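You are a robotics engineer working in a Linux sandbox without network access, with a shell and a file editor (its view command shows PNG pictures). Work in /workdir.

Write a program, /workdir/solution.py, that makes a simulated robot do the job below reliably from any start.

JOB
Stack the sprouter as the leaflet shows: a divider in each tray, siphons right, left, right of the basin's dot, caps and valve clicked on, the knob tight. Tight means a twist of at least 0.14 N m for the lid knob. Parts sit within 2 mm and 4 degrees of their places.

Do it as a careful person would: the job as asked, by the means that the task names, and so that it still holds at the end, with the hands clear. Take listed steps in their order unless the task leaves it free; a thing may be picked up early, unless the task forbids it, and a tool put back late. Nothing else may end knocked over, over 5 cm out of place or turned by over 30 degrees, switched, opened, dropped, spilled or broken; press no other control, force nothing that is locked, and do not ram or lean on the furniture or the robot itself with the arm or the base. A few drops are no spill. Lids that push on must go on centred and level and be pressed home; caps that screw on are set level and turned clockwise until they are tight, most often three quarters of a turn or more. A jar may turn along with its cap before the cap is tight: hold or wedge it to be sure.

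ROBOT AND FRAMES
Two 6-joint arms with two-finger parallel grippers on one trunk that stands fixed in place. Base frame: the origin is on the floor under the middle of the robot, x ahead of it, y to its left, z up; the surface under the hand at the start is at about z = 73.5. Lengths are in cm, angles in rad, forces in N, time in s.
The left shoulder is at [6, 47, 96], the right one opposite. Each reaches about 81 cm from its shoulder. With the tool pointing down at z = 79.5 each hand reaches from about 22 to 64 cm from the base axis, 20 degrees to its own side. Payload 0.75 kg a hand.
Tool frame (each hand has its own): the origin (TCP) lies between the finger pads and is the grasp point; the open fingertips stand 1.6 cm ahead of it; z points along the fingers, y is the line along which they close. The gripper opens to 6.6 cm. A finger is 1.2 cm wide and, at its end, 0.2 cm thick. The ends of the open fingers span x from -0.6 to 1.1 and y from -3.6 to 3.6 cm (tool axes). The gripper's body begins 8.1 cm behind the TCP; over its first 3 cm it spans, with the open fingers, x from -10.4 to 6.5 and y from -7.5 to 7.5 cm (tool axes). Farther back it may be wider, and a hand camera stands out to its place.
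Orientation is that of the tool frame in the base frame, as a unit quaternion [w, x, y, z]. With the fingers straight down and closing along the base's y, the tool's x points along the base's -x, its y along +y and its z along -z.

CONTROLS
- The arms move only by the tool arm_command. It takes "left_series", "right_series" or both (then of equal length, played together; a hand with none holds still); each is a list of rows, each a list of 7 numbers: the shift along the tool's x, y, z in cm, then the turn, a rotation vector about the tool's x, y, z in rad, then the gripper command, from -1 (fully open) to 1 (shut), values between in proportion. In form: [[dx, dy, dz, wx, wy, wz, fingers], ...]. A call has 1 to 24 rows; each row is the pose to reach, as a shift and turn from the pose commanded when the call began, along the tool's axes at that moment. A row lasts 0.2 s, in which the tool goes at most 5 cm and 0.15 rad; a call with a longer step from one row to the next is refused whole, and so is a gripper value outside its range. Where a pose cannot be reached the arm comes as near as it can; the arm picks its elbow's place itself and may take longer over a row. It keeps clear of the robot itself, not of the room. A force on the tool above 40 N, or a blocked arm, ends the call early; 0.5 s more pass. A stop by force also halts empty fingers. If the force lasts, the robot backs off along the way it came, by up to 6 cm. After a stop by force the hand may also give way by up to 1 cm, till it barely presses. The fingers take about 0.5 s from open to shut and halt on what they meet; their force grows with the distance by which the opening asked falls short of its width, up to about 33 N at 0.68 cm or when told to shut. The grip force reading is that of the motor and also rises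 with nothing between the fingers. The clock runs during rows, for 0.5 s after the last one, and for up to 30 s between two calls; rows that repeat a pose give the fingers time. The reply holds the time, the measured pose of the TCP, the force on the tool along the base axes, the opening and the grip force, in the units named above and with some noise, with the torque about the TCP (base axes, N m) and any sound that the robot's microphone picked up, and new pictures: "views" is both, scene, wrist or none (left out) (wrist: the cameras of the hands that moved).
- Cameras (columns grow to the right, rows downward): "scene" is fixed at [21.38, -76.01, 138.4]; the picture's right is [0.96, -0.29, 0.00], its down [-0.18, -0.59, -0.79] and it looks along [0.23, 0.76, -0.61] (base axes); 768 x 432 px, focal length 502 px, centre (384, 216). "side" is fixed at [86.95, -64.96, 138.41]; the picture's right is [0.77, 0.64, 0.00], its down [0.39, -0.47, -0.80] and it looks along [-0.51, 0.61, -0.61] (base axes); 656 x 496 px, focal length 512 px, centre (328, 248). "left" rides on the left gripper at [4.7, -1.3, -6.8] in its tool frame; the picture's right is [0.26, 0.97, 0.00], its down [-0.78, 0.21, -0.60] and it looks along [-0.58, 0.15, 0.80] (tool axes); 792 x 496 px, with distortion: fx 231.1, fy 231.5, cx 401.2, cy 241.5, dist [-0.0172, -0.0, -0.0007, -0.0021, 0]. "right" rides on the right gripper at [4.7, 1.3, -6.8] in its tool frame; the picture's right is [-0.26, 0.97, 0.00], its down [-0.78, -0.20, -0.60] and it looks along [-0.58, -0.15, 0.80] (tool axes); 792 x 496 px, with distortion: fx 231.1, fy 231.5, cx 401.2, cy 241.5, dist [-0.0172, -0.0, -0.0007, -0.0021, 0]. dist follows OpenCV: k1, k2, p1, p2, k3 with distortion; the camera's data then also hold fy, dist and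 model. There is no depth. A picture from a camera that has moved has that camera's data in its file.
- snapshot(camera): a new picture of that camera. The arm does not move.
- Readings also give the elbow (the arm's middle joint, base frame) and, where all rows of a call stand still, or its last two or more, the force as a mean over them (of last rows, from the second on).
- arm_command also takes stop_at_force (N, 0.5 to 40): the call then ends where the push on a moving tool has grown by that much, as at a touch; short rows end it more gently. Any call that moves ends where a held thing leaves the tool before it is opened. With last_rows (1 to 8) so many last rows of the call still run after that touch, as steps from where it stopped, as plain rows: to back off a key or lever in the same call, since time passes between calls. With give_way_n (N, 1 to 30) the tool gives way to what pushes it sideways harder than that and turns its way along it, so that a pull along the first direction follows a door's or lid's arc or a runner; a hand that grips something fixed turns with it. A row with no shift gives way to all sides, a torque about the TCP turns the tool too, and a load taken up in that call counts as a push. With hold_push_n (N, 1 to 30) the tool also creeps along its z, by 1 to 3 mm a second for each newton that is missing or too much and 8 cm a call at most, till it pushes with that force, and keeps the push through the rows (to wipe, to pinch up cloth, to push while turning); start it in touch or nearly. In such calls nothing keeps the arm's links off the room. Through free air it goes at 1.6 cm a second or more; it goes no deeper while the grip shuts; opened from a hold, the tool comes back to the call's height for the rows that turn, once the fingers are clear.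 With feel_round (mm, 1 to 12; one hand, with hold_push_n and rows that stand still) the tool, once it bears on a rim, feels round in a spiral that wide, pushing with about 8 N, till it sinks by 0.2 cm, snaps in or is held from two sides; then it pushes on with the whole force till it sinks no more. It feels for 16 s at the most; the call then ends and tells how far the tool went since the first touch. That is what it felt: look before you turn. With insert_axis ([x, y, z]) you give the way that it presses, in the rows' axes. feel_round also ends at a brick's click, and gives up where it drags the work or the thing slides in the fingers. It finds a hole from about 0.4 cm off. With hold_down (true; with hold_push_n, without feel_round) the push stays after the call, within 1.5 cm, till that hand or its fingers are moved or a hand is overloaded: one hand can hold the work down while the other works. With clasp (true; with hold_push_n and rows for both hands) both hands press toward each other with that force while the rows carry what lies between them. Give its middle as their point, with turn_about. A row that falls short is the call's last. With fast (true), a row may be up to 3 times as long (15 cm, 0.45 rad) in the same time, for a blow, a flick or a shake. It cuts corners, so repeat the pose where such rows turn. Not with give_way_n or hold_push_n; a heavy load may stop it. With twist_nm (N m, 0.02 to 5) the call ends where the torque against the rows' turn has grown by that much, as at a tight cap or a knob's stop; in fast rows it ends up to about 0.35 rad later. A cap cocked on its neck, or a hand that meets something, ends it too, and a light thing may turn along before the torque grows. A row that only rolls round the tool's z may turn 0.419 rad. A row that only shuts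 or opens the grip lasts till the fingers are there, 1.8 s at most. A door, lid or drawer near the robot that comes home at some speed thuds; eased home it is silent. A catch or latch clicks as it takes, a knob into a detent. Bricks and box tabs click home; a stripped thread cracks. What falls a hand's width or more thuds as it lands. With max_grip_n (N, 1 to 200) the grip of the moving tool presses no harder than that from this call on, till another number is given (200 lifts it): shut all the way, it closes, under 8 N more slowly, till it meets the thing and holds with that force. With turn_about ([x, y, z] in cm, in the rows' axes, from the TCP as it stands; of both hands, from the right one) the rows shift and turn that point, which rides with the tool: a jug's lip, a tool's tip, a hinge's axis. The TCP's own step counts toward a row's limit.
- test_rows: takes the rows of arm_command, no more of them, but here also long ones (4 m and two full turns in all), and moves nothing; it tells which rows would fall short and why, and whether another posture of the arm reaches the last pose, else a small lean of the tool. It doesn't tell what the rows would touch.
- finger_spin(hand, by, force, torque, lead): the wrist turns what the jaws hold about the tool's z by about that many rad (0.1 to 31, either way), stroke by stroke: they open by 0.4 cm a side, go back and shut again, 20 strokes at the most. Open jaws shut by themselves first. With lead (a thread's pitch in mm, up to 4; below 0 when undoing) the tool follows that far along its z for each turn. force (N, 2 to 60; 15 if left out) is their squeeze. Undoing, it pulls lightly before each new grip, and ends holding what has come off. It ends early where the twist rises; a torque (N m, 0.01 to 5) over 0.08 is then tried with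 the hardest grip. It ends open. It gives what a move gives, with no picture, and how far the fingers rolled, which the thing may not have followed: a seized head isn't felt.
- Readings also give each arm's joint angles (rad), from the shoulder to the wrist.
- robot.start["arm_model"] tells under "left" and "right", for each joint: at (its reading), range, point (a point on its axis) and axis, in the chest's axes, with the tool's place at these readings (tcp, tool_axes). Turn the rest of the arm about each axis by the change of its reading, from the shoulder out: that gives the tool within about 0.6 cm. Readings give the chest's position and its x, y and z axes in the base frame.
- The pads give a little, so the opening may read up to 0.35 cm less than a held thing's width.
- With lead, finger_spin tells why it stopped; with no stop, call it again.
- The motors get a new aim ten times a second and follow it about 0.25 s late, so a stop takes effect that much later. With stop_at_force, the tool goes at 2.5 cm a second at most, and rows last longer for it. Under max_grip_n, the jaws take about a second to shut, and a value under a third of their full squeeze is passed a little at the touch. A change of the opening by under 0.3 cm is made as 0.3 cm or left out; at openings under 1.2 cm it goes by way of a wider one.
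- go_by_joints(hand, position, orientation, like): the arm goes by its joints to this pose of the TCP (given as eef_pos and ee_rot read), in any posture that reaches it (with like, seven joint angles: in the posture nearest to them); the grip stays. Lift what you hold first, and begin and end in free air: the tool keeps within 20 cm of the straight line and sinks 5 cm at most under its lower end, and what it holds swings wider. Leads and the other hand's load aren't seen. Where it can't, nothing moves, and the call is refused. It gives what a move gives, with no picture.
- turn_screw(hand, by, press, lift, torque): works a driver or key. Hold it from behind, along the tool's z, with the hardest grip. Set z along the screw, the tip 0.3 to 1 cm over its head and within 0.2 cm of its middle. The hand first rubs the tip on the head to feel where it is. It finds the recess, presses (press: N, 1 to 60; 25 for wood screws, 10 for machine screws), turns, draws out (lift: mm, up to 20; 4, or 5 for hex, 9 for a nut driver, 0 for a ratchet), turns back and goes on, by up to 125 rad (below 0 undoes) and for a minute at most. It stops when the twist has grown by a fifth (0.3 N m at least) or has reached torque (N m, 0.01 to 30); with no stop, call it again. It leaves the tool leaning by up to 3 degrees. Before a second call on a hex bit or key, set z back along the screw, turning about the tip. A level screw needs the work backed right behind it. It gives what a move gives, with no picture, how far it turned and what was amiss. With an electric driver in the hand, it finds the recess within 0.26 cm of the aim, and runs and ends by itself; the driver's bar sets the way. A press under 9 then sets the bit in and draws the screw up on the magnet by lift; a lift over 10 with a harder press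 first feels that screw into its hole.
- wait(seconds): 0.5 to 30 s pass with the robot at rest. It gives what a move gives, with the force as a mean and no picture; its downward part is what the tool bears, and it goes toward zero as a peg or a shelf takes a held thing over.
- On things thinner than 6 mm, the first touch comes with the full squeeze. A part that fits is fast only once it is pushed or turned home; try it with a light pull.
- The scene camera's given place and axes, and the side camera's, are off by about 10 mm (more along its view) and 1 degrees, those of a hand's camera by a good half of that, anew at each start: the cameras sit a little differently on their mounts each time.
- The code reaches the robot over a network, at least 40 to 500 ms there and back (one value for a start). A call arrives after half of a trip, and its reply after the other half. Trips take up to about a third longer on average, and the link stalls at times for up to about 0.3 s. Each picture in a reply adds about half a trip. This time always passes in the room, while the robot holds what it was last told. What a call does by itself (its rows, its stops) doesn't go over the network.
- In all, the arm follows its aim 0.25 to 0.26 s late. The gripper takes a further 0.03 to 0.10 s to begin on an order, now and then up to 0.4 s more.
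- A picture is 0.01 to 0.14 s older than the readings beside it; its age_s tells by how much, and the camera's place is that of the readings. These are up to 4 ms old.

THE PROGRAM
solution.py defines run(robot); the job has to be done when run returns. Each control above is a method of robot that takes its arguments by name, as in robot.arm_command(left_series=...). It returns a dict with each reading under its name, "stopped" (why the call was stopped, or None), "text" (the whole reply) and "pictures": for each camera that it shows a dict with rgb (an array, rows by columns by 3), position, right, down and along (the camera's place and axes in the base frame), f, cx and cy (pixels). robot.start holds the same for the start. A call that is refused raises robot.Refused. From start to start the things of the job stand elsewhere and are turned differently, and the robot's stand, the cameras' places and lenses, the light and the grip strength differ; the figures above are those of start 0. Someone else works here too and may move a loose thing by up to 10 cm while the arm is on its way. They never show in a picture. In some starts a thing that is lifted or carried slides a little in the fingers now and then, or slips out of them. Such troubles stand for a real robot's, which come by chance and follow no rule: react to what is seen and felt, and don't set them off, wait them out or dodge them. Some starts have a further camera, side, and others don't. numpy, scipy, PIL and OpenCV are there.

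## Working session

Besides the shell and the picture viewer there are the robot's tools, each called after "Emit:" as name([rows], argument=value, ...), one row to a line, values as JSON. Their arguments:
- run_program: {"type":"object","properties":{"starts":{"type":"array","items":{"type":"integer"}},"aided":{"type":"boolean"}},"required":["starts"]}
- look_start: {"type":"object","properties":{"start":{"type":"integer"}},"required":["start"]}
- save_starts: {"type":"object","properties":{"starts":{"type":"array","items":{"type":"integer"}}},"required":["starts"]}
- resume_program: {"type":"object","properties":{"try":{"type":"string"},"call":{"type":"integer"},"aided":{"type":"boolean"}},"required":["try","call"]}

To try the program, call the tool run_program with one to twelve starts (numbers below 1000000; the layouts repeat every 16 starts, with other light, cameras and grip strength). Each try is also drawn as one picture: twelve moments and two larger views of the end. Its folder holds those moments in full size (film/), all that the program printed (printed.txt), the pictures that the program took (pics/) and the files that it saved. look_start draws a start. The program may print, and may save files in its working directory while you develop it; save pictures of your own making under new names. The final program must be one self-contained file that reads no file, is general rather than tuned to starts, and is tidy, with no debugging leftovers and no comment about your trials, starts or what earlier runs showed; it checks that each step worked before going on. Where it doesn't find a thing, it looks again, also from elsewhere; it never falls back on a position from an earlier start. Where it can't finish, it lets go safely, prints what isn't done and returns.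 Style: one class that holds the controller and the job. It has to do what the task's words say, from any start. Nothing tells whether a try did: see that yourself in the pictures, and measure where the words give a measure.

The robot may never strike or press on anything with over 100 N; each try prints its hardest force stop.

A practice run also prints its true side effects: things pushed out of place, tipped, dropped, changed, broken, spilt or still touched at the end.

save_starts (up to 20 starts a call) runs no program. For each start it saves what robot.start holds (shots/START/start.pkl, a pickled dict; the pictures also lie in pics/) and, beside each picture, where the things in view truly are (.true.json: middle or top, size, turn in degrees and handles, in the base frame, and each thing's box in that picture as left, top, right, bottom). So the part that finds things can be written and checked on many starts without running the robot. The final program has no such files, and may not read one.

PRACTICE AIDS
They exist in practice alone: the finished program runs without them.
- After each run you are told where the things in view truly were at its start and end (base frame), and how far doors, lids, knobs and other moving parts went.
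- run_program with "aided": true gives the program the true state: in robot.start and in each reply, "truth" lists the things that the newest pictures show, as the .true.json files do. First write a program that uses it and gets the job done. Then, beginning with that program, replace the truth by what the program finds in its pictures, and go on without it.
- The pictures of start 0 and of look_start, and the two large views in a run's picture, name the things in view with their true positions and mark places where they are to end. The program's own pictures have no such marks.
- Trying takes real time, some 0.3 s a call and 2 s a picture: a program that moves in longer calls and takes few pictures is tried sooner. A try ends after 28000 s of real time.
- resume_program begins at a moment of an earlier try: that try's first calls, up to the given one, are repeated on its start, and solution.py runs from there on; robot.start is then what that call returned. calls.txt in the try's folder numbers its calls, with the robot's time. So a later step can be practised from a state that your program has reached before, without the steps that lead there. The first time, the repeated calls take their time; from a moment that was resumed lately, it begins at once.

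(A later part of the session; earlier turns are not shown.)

```bash
cd /workdir; python3 -c "
import pickle, numpy as np
for s in range(16):
    d=pickle.load(open(f'shots/{s}/start.pkl','rb'))
    print(s, d['left_eef_pos'], d['right_eef_pos'], d['chest position'], list(d['pictures']))
    for c in ('left','right'):
        p=d['pictures'][c]; print('    ',c,p['rgb'].shape,p['f'],p.get('fy'),p['cx'],p['cy'],p.get('dist'),p.get('model'))
    for c in ('scene','side'):
        if c in d['pictures']:
            p=d['pictures'][c]; print('    ',c,p['rgb'].shape,p['f'],p['position'],p['along'], p.get('dist'))
"
```

```text
0 [32.46, 13.87, 104.4] [32.38, -13.95, 102.79] [-0.01, -0.0, 96.0] ['scene', 'right', 'left', 'side']
     left (496, 792, 3) 231.1 231.5 401.2 241.5 [-0.0172 -0.     -0.0007 -0.0021  0.    ] radial
     right (496, 792, 3) 231.1 231.5 401.2 241.5 [-0.0172 -0.     -0.0007 -0.0021  0.    ] radial
     scene (432, 768, 3) 501.7 [ 21.38 -76.01 138.4 ] [ 0.2251  0.756  -0.6147] None
     side (496, 656, 3) 512.3 [ 86.95 -64.96 138.41] [-0.5065  0.6132 -0.6062] None
1 [31.68, 15.69, 102.84] [27.95, -6.82, 95.33] [-0.01, -0.01, 96.01] ['scene', 'right', 'left', 'side']
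     left (496, 792, 3) 231.1 231.5 401.2 241.5 [-0.0172 -0.     -0.0007 -0.0021  0.    ] radial
     right (496, 792, 3) 231.1 231.5 401.2 241.5 [-0.0172 -0.     -0.0007 -0.0021  0.    ] radial
     scene (432, 768, 3) 539.4 [ 96.83   4.12 168.72] [-0.5529  0.0935 -0.828 ] None
     side (496, 656, 3) 681.4 [ 12.88 -86.19 163.88] [ 0.2121  0.7356 -0.6433] None
2 [33.65, 10.51, 103.5] [33.83, -24.49, 103.64] [-0.0, -0.01, 96.02] ['scene', 'right', 'left', 'side']
     left (496, 792, 3) 231.1 231.5 401.2 241.5 [-0.0172 -0.     -0.0007 -0.0021  0.    ] radial
     right (496, 792, 3) 231.1 231.5 401.2 241.5 [-0.0172 -0.     -0.0007 -0.0021  0.    ] radial
     scene (432, 768, 3) 593.5 [ 26.89   2.56 191.66] [ 0.222  -0.0056 -0.975 ] None
     side (496, 656, 3) 456.8 [ 88.94 -47.89 168.05] [-0.4089  0.444  -0.7973] None
3 [34.68, 5.88, 97.51] [34.79, -29.1, 97.68] [0.01, 0.0, 96.0] ['scene', 'right', 'left', 'side']
     left (496, 792, 3) 231.1 231.5 401.2 241.5 [-0.0172 -0.     -0.0007 -0.0021  0.    ] radial
     right (496, 792, 3) 231.1 231.5 401.2 241.5 [-0.0172 -0.     -0.0007 -0.0021  0.    ] radial
     scene (432, 768, 3) 505.5 [ 15.59 -68.42 153.05] [ 0.2608  0.6013 -0.7553] None
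     side (496, 656, 3) 481.4 [ 75.04 -68.44 148.69] [-0.3677  0.5962 -0.7137] None
4 [37.72, 17.82, 97.49] [38.02, -16.97, 99.07] [0.01, 0.0, 95.99] ['scene', 'right', 'left', 'side']
     left (496, 792, 3) 231.1 231.5 401.2 241.5 [-0.0172 -0.     -0.0007 -0.0021  0.    ] radial
     right (496, 792, 3) 231.1 231.5 401.2 241.5 [-0.0172 -0.     -0.0007 -0.0021  0.    ] radial
     scene (432, 768, 3) 593.5 [ 74.53 -99.25 157.76] [-0.2642  0.7675 -0.5841] None
     side (496, 656, 3) 681.4 [ -18.24 -105.93  204.67] [ 0.3638  0.6263 -0.6895] None
5 [28.78, 0.82, 104.14] [37.9, -37.67, 100.05] [0.0, 0.0, 96.01] ['scene', 'right', 'left', 'side']
     left (496, 792, 3) 231.1 231.5 401.2 241.5 [-0.0172 -0.     -0.0007 -0.0021  0.    ] radial
     right (496, 792, 3) 231.1 231.5 401.2 241.5 [-0.0172 -0.     -0.0007 -0.0021  0.    ] radial
     scene (432, 768, 3) 431.9 [ 11.5  -61.53 163.07] [ 0.287   0.5472 -0.7863] None
     side (496, 656, 3) 558.1 [ 96.62 -23.91 168.37] [-0.5715  0.1754 -0.8016] None
6 [35.02, 3.88, 103.47] [32.69, -26.07, 107.15] [-0.01, 0.01, 95.99] ['scene', 'right', 'left', 'side']
     left (496, 792, 3) 231.1 231.5 401.2 241.5 [-0.0172 -0.     -0.0007 -0.0021  0.    ] radial
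     right (496, 792, 3) 231.1 231.5 401.2 241.5 [-0.0172 -0.     -0.0007 -0.0021  0.    ] radial
     scene (432, 768, 3) 583.9 [ 20.71  -4.49 184.21] [ 0.2921 -0.0018 -0.9564] None
     side (496, 656, 3) 666.3 [ 26.05 -94.52 180.49] [ 0.1576  0.6702 -0.7253] None
7 [34.52, 7.26, 100.39] [38.83, -29.75, 107.69] [0.01, 0.01, 96.01] ['scene', 'right', 'left', 'side']
     left (496, 792, 3) 231.1 231.5 401.2 241.5 [-0.0172 -0.     -0.0007 -0.0021  0.    ] radial
     right (496, 792, 3) 231.1 231.5 401.2 241.5 [-0.0172 -0.     -0.0007 -0.0021  0.    ] radial
     scene (432, 768, 3) 538.5 [ 96.37 -28.12 165.03] [-0.5431  0.2388 -0.805 ] None
     side (496, 656, 3) 433.8 [  4.22  55.43 168.62] [ 0.3351 -0.4471 -0.8293] None
8 [40.86, 24.02, 102.96] [33.0, -12.45, 104.11] [-0.01, 0.0, 96.0] ['scene', 'right', 'left', 'side']
     left (496, 792, 3) 231.1 231.5 401.2 241.5 [-0.0172 -0.     -0.0007 -0.0021  0.    ] radial
     right (496, 792, 3) 231.1 231.5 401.2 241.5 [-0.0172 -0.     -0.0007 -0.0021  0.    ] radial
     scene (432, 768, 3) 593.5 [ -1.64 -78.27 167.84] [ 0.351   0.68   -0.6437] None
     side (496, 656, 3) 551.0 [ 96.78 -42.95 146.19] [-0.5414  0.4896 -0.6835] None
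9 [34.41, 7.4, 98.5] [40.05, -27.58, 104.61] [-0.0, -0.02, 96.0] ['scene', 'right', 'left', 'side']
     left (496, 792, 3) 231.1 231.5 401.2 241.5 [-0.0172 -0.     -0.0007 -0.0021  0.    ] radial
     right (496, 792, 3) 231.1 231.5 401.2 241.5 [-0.0172 -0.     -0.0007 -0.0021  0.    ] radial
     scene (432, 768, 3) 401.7 [ 75.65 -59.88 152.7 ] [-0.3825  0.5509 -0.7417] None
     side (496, 656, 3) 681.4 [ 12.54 -87.11 178.64] [ 0.2053  0.6414 -0.7392] None
10 [27.61, 8.47, 106.71] [38.33, -26.99, 105.0] [-0.02, -0.0, 96.0] ['scene', 'right', 'left', 'side']
     left (496, 792, 3) 231.1 231.5 401.2 241.5 [-0.0172 -0.     -0.0007 -0.0021  0.    ] radial
     right (496, 792, 3) 231.1 231.5 401.2 241.5 [-0.0172 -0.     -0.0007 -0.0021  0.    ] radial
     scene (432, 768, 3) 593.5 [ -3.77 -87.23 172.79] [ 0.3216  0.6364 -0.7011] None
     side (496, 656, 3) 519.9 [ 86.97 -53.21 153.17] [-0.4815  0.4659 -0.7423] None
11 [35.73, 21.7, 107.07] [33.72, -10.3, 102.99] [0.01, -0.0, 96.02] ['scene', 'right', 'left', 'side']
     left (496, 792, 3) 231.1 231.5 401.2 241.5 [-0.0172 -0.     -0.0007 -0.0021  0.    ] radial
     right (496, 792, 3) 231.1 231.5 401.2 241.5 [-0.0172 -0.     -0.0007 -0.0021  0.    ] radial
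     scene (432, 768, 3) 480.3 [ 31.15 -49.46 157.45] [ 0.1392  0.5917 -0.794 ] None
     side (496, 656, 3) 681.4 [  20.27 -101.74  210.09] [ 0.1378  0.6489 -0.7483] None
12 [34.59, 6.7, 102.63] [37.18, -18.93, 102.24] [0.01, -0.0, 96.0] ['scene', 'right', 'left', 'side']
     left (496, 792, 3) 231.1 231.5 401.2 241.5 [-0.0172 -0.     -0.0007 -0.0021  0.    ] radial
     right (496, 792, 3) 231.1 231.5 401.2 241.5 [-0.0172 -0.     -0.0007 -0.0021  0.    ] radial
     scene (432, 768, 3) 592.7 [-19.41 -36.14 150.85] [ 0.6147  0.3832 -0.6894] None
     side (496, 656, 3) 441.7 [ 78.69 -47.21 163.18] [-0.3709  0.4604 -0.8065] None
13 [37.09, 18.99, 98.66] [33.89, -9.53, 100.59] [-0.01, -0.0, 96.0] ['scene', 'right', 'left', 'side']
     left (496, 792, 3) 231.1 231.5 401.2 241.5 [-0.0172 -0.     -0.0007 -0.0021  0.    ] radial
     right (496, 792, 3) 231.1 231.5 401.2 241.5 [-0.0172 -0.     -0.0007 -0.0021  0.    ] radial
     scene (432, 768, 3) 593.5 [ 68.48 -91.01 158.76] [-0.2201  0.7786 -0.5876] None
     side (496, 656, 3) 681.4 [ -85.48 -188.61  233.92] [ 0.4573  0.7088 -0.537 ] None
14 [33.74, 10.24, 100.75] [36.18, -20.78, 98.24] [-0.0, 0.0, 96.0] ['scene', 'right', 'left', 'side']
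     left (496, 792, 3) 231.1 231.5 401.2 241.5 [-0.0172 -0.     -0.0007 -0.0021  0.    ] radial
     right (496, 792, 3) 231.1 231.5 401.2 241.5 [-0.0172 -0.     -0.0007 -0.0021  0.    ] radial
     scene (432, 768, 3) 494.1 [ 24.26 -57.9  160.76] [ 0.2142  0.5145 -0.8303] None
     side (496, 656, 3) 560.4 [ 95.09 -32.26 160.94] [-0.5645  0.2826 -0.7755] None
15 [32.89, 12.81, 99.19] [32.74, -12.95, 103.34] [-0.0, 0.03, 96.02] ['scene', 'right', 'left', 'side']
     left (496, 792, 3) 231.1 231.5 401.2 241.5 [-0.0172 -0.     -0.0007 -0.0021  0.    ] radial
     right (496, 792, 3) 231.1 231.5 401.2 241.5 [-0.0172 -0.     -0.0007 -0.0021  0.    ] radial
     scene (432, 768, 3) 430.8 [ 71.75 -65.15 146.17] [-0.3476  0.6477 -0.678 ] None
     side (496, 656, 3) 681.4 [  0.86 -88.93 166.24] [ 0.3146  0.6877 -0.6543] None
```

View /workdir/runs/002_start12/pics/000_scene.png

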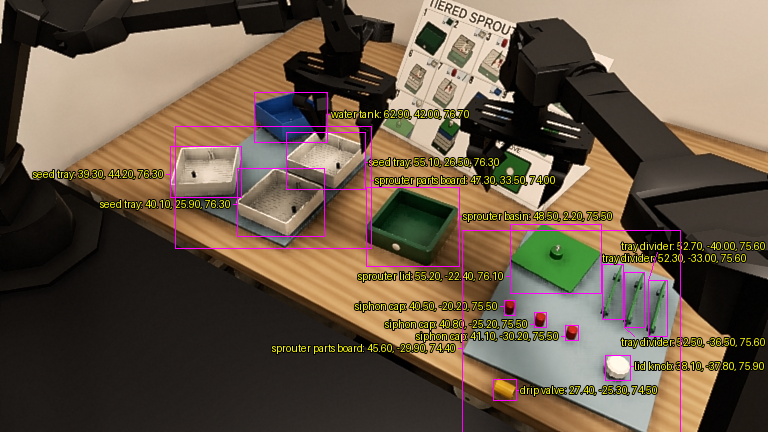

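```bash
cd /workdir; python3 -c "
from PIL import Image
a=Image.open('shots/6/pics/000_scene.png').crop((230,0,490,150)).resize((1560,900),Image.LANCZOS); a.save('v/a.png')
a=Image.open('shots/14/pics/000_scene.png').crop((390,0,620,230)).resize((1150,1150),Image.LANCZOS); a.save('v/b.png')
"; cat shots/12/pics/000_left.true.json | head -c 1500; ls runs/002_start12/ runs/002_start12/pics
```

```text
{"time_s": 0.0, "things": [{"name": "sprouter basin", "centre": [48.5, 2.2, 75.5], "size": [12.6, 12.6, 4.0], "yaw": -86.0, "tilt": 0, "foot_top_z": [73.5, 77.5], "box": [311, 147, 404, 244]}, {"name": "seed tray", "centre": [40.1, 25.9, 76.3], "size": [11.6, 11.6, 3.6], "yaw": -88.0, "tilt": 0, "foot_top_z": [74.5, 78.1], "box": [466, 147, 582, 241]}, {"name": "tray divider", "centre": [52.3, -33.0, 75.6], "size": [0.3, 10.9, 2.2], "yaw": -87.0, "tilt": 0, "foot_top_z": [74.5, 76.7], "box": [81, 116, 136, 195]}, {"name": "seed tray", "centre": [39.3, 44.2, 76.3], "size": [11.6, 11.6, 3.6], "yaw": 126.0, "tilt": 0, "foot_top_z": [74.5, 78.1], "box": [570, 178, 675, 262]}, {"name": "tray divider", "centre": [52.5, -36.5, 75.6], "size": [0.3, 10.9, 2.2], "yaw": -87.0, "tilt": 0, "foot_top_z": [74.5, 76.7], "box": [51, 109, 114, 190]}, {"name": "seed tray", "centre": [55.1, 26.5, 76.3], "size": [11.6, 11.6, 3.6], "yaw": -88.0, "tilt": 0, "foot_top_z": [74.5, 78.1], "box": [436, 232, 494, 297]}, {"name": "tray divider", "centre": [52.7, -40.0, 75.6], "size": [0.3, 10.9, 2.2], "yaw": -87.0, "tilt": 0, "foot_top_z": [74.5, 76.7], "box": [21, 102, 90, 185]}, {"name": "water tank", "centre": [62.9, 42.0, 76.7], "size": [11.6, 11.6, 4.6], "yaw": 163.0, "tilt": 8, "foot_top_z": [73.4, 80.0], "box": [482, 294, 555, 325]}, {"name": "sprouter lid", "centre": [55.2, -22.4, 76.1], "size":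 [11.6, 11.6, 3.3], "yaw": 82.0, "tilt": 0, "foot_top_z": [74.5, 77.8], "box": [148, 144, 238, 203]}, {"runs/002_start12/:
pics

runs/002_start12/pics:
000_left.json
000_left.png
000_right.json
000_right.png
000_scene.json
000_scene.png
000_side.json
000_side.png
```

View /workdir/v/b.png

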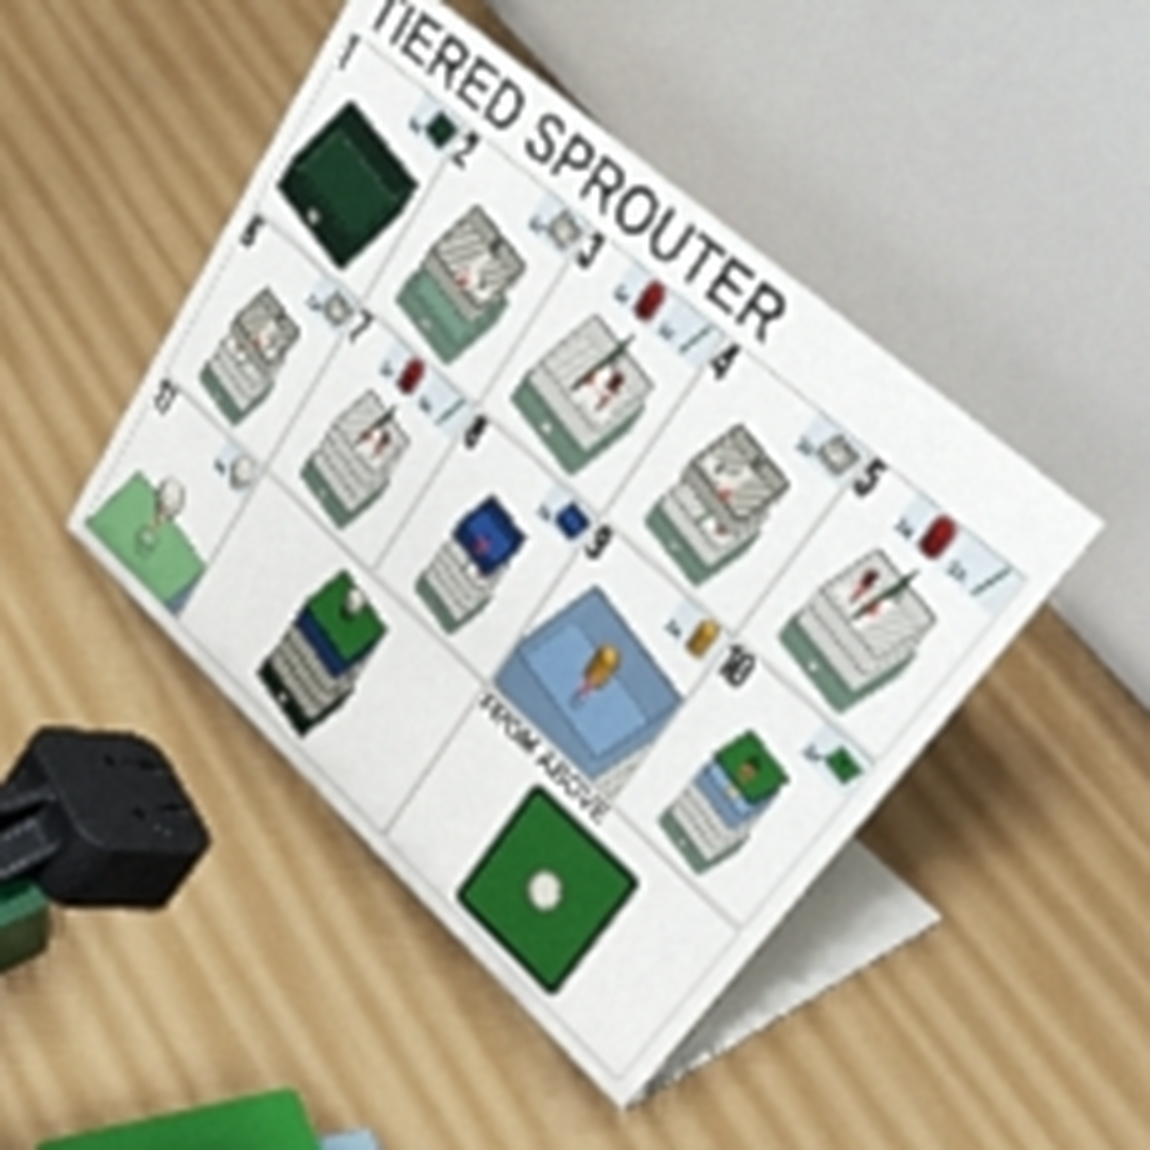

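```bash
cd /workdir; mkdir -p dev; cat > dev/base0.py <<'E'
import numpy as np, pickle, time
from scipy.spatial.transform import Rotation as Rot
from PIL import Image

def qR(q):
    return Rot.from_quat([q[1],q[2],q[3],q[0]]).as_matrix()
def Rq(R):
    x,y,z,w=Rot.from_matrix(R).as_quat(); return [w,x,y,z]
def rv(v): return Rot.from_rotvec(v).as_matrix()
def Rz(a): return rv([0,0,a])
def Ry(a): return rv([0,a,0])
def Rx(a): return rv([a,0,0])
DOWN=np.diag([-1.,1,-1])
d2r=np.pi/180

class B:
    def __init__(s,robot):
        s.r=robot; s.last=robot.start; s.g={'left':-1,'right':-1}; s.log=[]
    def pose(s,h):
        return np.array(s.last[h+'_eef_pos']),qR(s.last[h+'_ee_rot'])
    def cmd(s,**k):
        s.last=s.r.arm_command(**k); return s.last
    def rows(s,h,p,R,step=4.,ang=.13):
        p0,R0=s.pose(h)
        d=R0.T@(np.array(p)-p0); w=Rot.from_matrix(R0.T@R).as_rotvec()
        n=int(max(1,np.ceil(np.linalg.norm(d)/step),np.ceil(np.linalg.norm(w)/ang)))
        return [[*(d*(i+1)/n),*(w*(i+1)/n),s.g[h]] for i in range(n)]
    def go(s,h,p,R,hold=1,**k):
        while True:
            r=s.rows(h,p,R)
            if len(r)<=22: break
            s.cmd(**{h+'_series':r[:22]})
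        r+= [r[-1]]*hold
        return s.cmd(**{h+'_series':[[float(x) for x in y] for y in r]},**k)
    def snap(s,c,name):
        o=s.r.snapshot(camera=c)
        s.log.append((name,o))
        return o
    def save(s):
        pickle.dump(s.log,open('log.pkl','wb'))
    def truth(s,name):
        return [t for t in s.r.start['truth'] if t['name']==name]
E
cat dev/base0.py > solution.py; cat >> solution.py <<'E'

def lookat(h,target,dist,R):
    # place the TCP so that the camera looks at target
    sg=1 if h=='right' else -1
    c=np.array([4.7,1.3*sg,-6.8]); a=np.array([-.58,-.15*sg,.8])
    return np.array(target)-R@(c+a*dist)

def run(robot):
    b=B(robot)
    print(type(robot.start.get('truth')), str(robot.start.get('truth'))[:600])
    print([m for m in dir(robot) if not m.startswith('_')])
    o=b.go('left',[45,26,92],DOWN); print(o['text'])
    o=b.snap('left','a'); print(o['text']); print(o.keys())
    b.go('left',[43,26,84],DOWN); b.snap('left','a')
    b.go('left',[55,26,84],DOWN); b.snap('left','a')
    b.go('left',[55,26,90],DOWN@Ry(.5)); b.snap('left','a')
    b.go('left',[43,26,90],DOWN@Ry(.5)); b.snap('left','a')
    b.go('left',[60,42,86],DOWN); b.snap('left','a')
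    b.go('left',[45,2,86],DOWN); b.snap('left','a')
    b.go('left',[38,2,82],DOWN); b.snap('left','a')
    b.go('left',[50,8,98],DOWN@Ry(-.3)); b.snap('left','a')
    b.go('left',[58,8,98],DOWN@Ry(-.3)); b.snap('left','a')
    b.go('left',[58,-4,96],DOWN@Ry(-.3)); b.snap('left','a')
    b.go('left',[38,30,100],DOWN)
    b.go('right',[52,-22,83],DOWN); b.snap('right','a')
    b.go('right',[50,-36,82],DOWN); b.snap('right','a')
    b.go('right',[39,-25,80],DOWN); b.snap('right','a')
    b.go('right',[37,-38,81],DOWN); b.snap('right','a')
    b.go('right',[27,-25,81],DOWN); b.snap('right','a')
    b.go('right',[27,-25,81],DOWN@Rz(1.2)); b.snap('right','a')
    b.go('right',[35,-25,95],DOWN); b.snap('right','a')
    b.save()
E
```

```text
(no output)
```

Emit:
run_program(starts=[12], aided=true)

```text
start 12: the program ran to its end; ended at 47 s after 37 calls; force stops 0; side effects: none; picture: runs/003_start12/film.png
truly, at the start (base frame, cm): sprouter basin middle [48.5, 2.2, 75.5], turned -86.0 degrees; seed tray middle [40.1, 25.9, 76.3], turned -88.0 degrees; tray divider middle [52.3, -33.0, 75.6], turned -87.0 degrees; seed tray middle [39.3, 44.2, 76.3], turned 126.0 degrees; tray divider middle [52.5, -36.5, 75.6], turned -87.0 degrees; seed tray middle [55.1, 26.5, 76.3], turned -88.0 degrees; tray divider middle [52.7, -40.0, 75.6], turned -87.0 degrees; water tank middle [62.9, 42.0, 76.7], turned 163.0 degrees; sprouter lid middle [55.2, -22.4, 76.1], turned 82.0 degrees; siphon cap middle [40.5, -20.2, 75.5], turned -87.0 degrees; siphon cap middle [40.8, -25.2, 75.5], turned -87.0 degrees; siphon cap middle [41.1, -30.2, 75.5], turned -87.0 degrees; drip valve middle [27.4, -25.3, 74.5], turned -180.0 degrees; lid knob middle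 [38.1, -37.8, 75.9], turned 59.0 degrees; sprouter parts board middle [45.6, -29.9, 74.4], turned -87.0 degrees; sprouter parts board middle [47.3, 33.5, 74.0], turned -88.0 degrees
truly, at the end (base frame, cm): sprouter basin middle [48.5, 2.2, 75.5], turned -86.0 degrees; seed tray middle [40.1, 25.9, 76.3], turned -88.0 degrees; tray divider middle [52.3, -33.0, 75.6], turned -87.0 degrees; seed tray middle [39.3, 44.2, 76.3], turned 126.0 degrees; tray divider middle [52.5, -36.5, 75.6], turned -87.0 degrees; seed tray middle [55.1, 26.5, 76.3], turned -88.0 degrees; tray divider middle [52.7, -40.0, 75.6], turned -87.0 degrees; water tank middle [62.9, 42.0, 76.7], turned 163.0 degrees; sprouter lid middle [55.2, -22.4, 76.1], turned 82.0 degrees; siphon cap middle [40.5, -20.2, 75.5], turned -87.0 degrees; siphon cap middle [40.8, -25.2, 75.5], turned -87.0 degrees; siphon cap middle [41.1, -30.2, 75.5], turned -87.0 degrees; drip valve middle [27.4, -25.3, 74.5], turned -180.0 degrees; lid knob middle [38.1, -37.8, 75.9], turned 59.0 degrees; sprouter parts board middle [45.6, -29.9, 74.4], turned -87.0 degrees; sprouter parts board middle [47.3, 33.5, 74.0], turned -88.0 degrees
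<class 'list'> [{'name': 'sprouter basin', 'centre': [48.5, 2.2, 75.5], 'size': [12.6, 12.6, 4.0], 'yaw': -86.0, 'tilt': 0, 'foot_top_z': [73.5, 77.5]}, {'name': 'seed tray', 'centre': [40.1, 25.9, 76.3], 'size': [11.6, 11.6, 3.6], 'yaw': -88.0, 'tilt': 0, 'foot_top_z': [74.5, 78.1]}, {'name': 'tray divider', 'centre': [52.3, -33.0, 75.6], 'size': [0.3, 10.9, 2.2], 'yaw': -87.0, 'tilt': 0, 'foot_top_z': [74.5, 76.7]}, {'name': 'seed tray', 'centre': [39.3, 44.2, 76.3], 'size': [11.6, 11.6, 3.6], 'yaw': 126.0, 'tilt': 0, 'foot_top_z': [74.5, 78.1]}, {'name': 'tray divider', 'centre': [52.5, -36.5, 75.6], 'siz
['Refused', 'start']
clock: 2.3
left_eef_pos: [44.98, 26.02, 91.91]
left_ee_rot: [-0.005, -0.002, 1.0, -0.003]
left_force: [5.4, -2.9, 1.3]
left_moment: [0.08, 0.09, -0.03]
left_grip_width: 6.6
left_grasp_force: 0.0
left_joint angles: [0.489, 0.36, 0.0, 1.553, 0.01, 1.234, 0.489]
left_elbow: [20.29, 39.41, 121.99]
right_eef_pos: [37.19, -18.96, 102.24]
right_ee_rot: [-0.005, -0.003, 1.0, -0.005]
right_force: [-0.4, -1.0, -0.8]
right_moment: [0.14, -0.03, -0.01]
right_grip_width: 6.6
right_grasp_force: 0.1
right_joint angles: [0.733, 0.216, 0.0, 1.414, -0.002, 1.525, 0.726]
right_elbow: [15.1, -38.82, 124.0]
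left joints allow a turn about the tool's z of: [3.491, -2.443]
chest position: [0.01, -0.0, 96.0]
chest axes: [[1.0, 0.0, 0.0], [0.0, 1.0, 0.0], [0.0, 0.0, 1.0]]
taken
dict_keys(['stopped', 'text', 'taken', 'truth', 'pictures'])
```

```bash
cd /workdir; ls -R runs/003_start12 | head -100; cat runs/003_start12/calls.txt | cut -c1-200 | head; cat runs/003_start12/printed.txt | head -5 | cut -c1-300
```

```text
runs/003_start12:
calls.txt
film
film.png
log.pkl
pics
printed.txt
solution.py

runs/003_start12/film:
00_0s.png
01_7s.png
02_7s.png
03_14s.png
04_19s.png
05_25s.png
06_25s.png
07_31s.png
08_37s.png
09_43s.png
10_43s.png
11_47s.png

runs/003_start12/pics:
000_left.json
000_left.png
000_right.json
000_right.png
000_scene.json
000_scene.png
000_side.json
000_side.png
002_left.json
002_left.png
004_left.json
004_left.png
007_left.json
007_left.png
009_left.json
009_left.png
011_left.json
011_left.png
014_left.json
014_left.png
016_left.json
016_left.png
019_left.json
019_left.png
021_left.json
021_left.png
023_left.json
023_left.png
026_left.json
026_left.png
030_right.json
030_right.png
032_right.json
032_right.png
034_right.json
034_right.png
037_right.json
037_right.png
039_right.json
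039_right.png
042_right.json
042_right.png
044_right.json
044_right.png
1 2.3 s arm_command
2 2.8 s snapshot
3 4.6 s arm_command
4 4.8 s snapshot
5 6.6 s arm_command
6 6.9 s snapshot
7 8.6 s arm_command
8 8.9 s snapshot
9 11.0 s arm_command
10 11.3 s snapshot
<class 'list'> [{'name': 'sprouter basin', 'centre': [48.5, 2.2, 75.5], 'size': [12.6, 12.6, 4.0], 'yaw': -86.0, 'tilt': 0, 'foot_top_z': [73.5, 77.5]}, {'name': 'seed tray', 'centre': [40.1, 25.9, 76.3], 'size': [11.6, 11.6, 3.6], 'yaw': -88.0, 'tilt': 0, 'foot_top_z': [74.5, 78.1]}, {'name': 'tray
['Refused', 'start']
clock: 2.3
left_eef_pos: [44.98, 26.02, 91.91]
left_ee_rot: [-0.005, -0.002, 1.0, -0.003]
```

View /workdir/runs/003_start12/film.png

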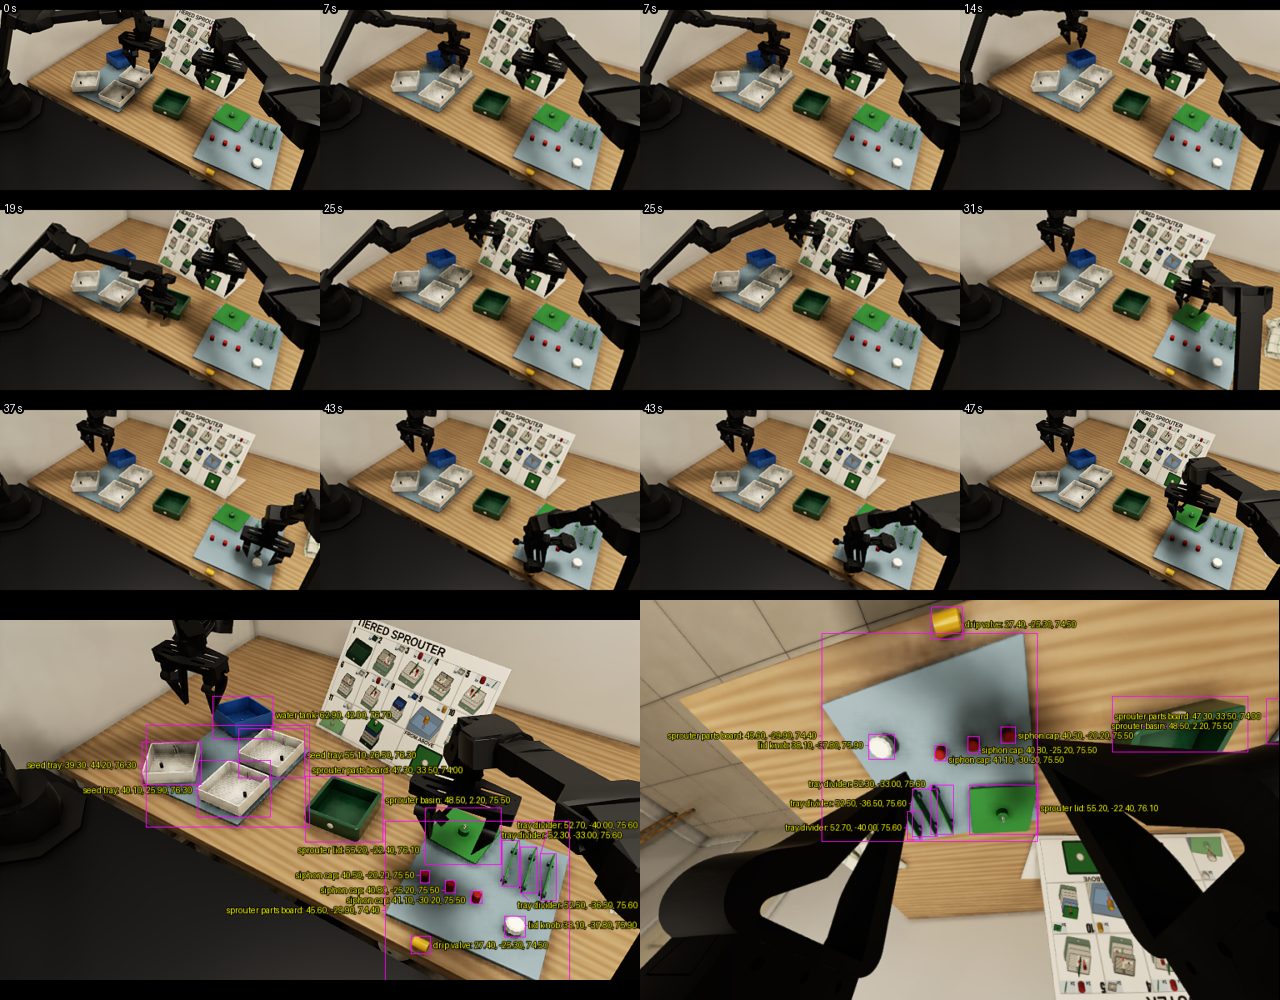

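```bash
cd /workdir; cat > dev/mont.py <<'E'
import sys
from PIL import Image, ImageDraw
def mont(files,out,cols=2,scale=1.0,crop=None,rot=False):
    ims=[]
    for f in files:
        i=Image.open(f).convert('RGB')
        if crop: i=i.crop(crop)
        if rot: i=i.rotate(180)
        if scale!=1: i=i.resize((int(i.width*scale),int(i.height*scale)),Image.LANCZOS)
        ImageDraw.Draw(i).text((3,3),f.split('/')[-1],fill=(255,255,0))
        ims.append(i)
    w=max(i.width for i in ims); h=max(i.height for i in ims)
    W=Image.new('RGB',(w*cols,h*((len(ims)+cols-1)//cols)))
    for k,i in enumerate(ims): W.paste(i,((k%cols)*w,(k//cols)*h))
    W.save(out)
if __name__=='__main__':
    import argparse
    a=argparse.ArgumentParser(); a.add_argument('files',nargs='+'); a.add_argument('-o',default='v/a.png'); a.add_argument('-c',type=int,default=2); a.add_argument('-s',type=float,default=1); a.add_argument('--crop'); a.add_argument('-r',action='store_true')
    a=a.parse_args()
    mont(a.files,a.o,a.c,a.s,tuple(map(int,a.crop.split(','))) if a.crop else None,a.r)
E
P=runs/003_start12/pics; python3 dev/mont.py $P/{002,004,007,009,011,014}_left.png -o v/a.png;  python3 dev/mont.py $P/{016,019,021,023,026}_left.png -o v/b.png; python3 dev/mont.py $P/{030,032,034,037,039,042}_right.png -o v/c.png
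```

```text
(no output)
```

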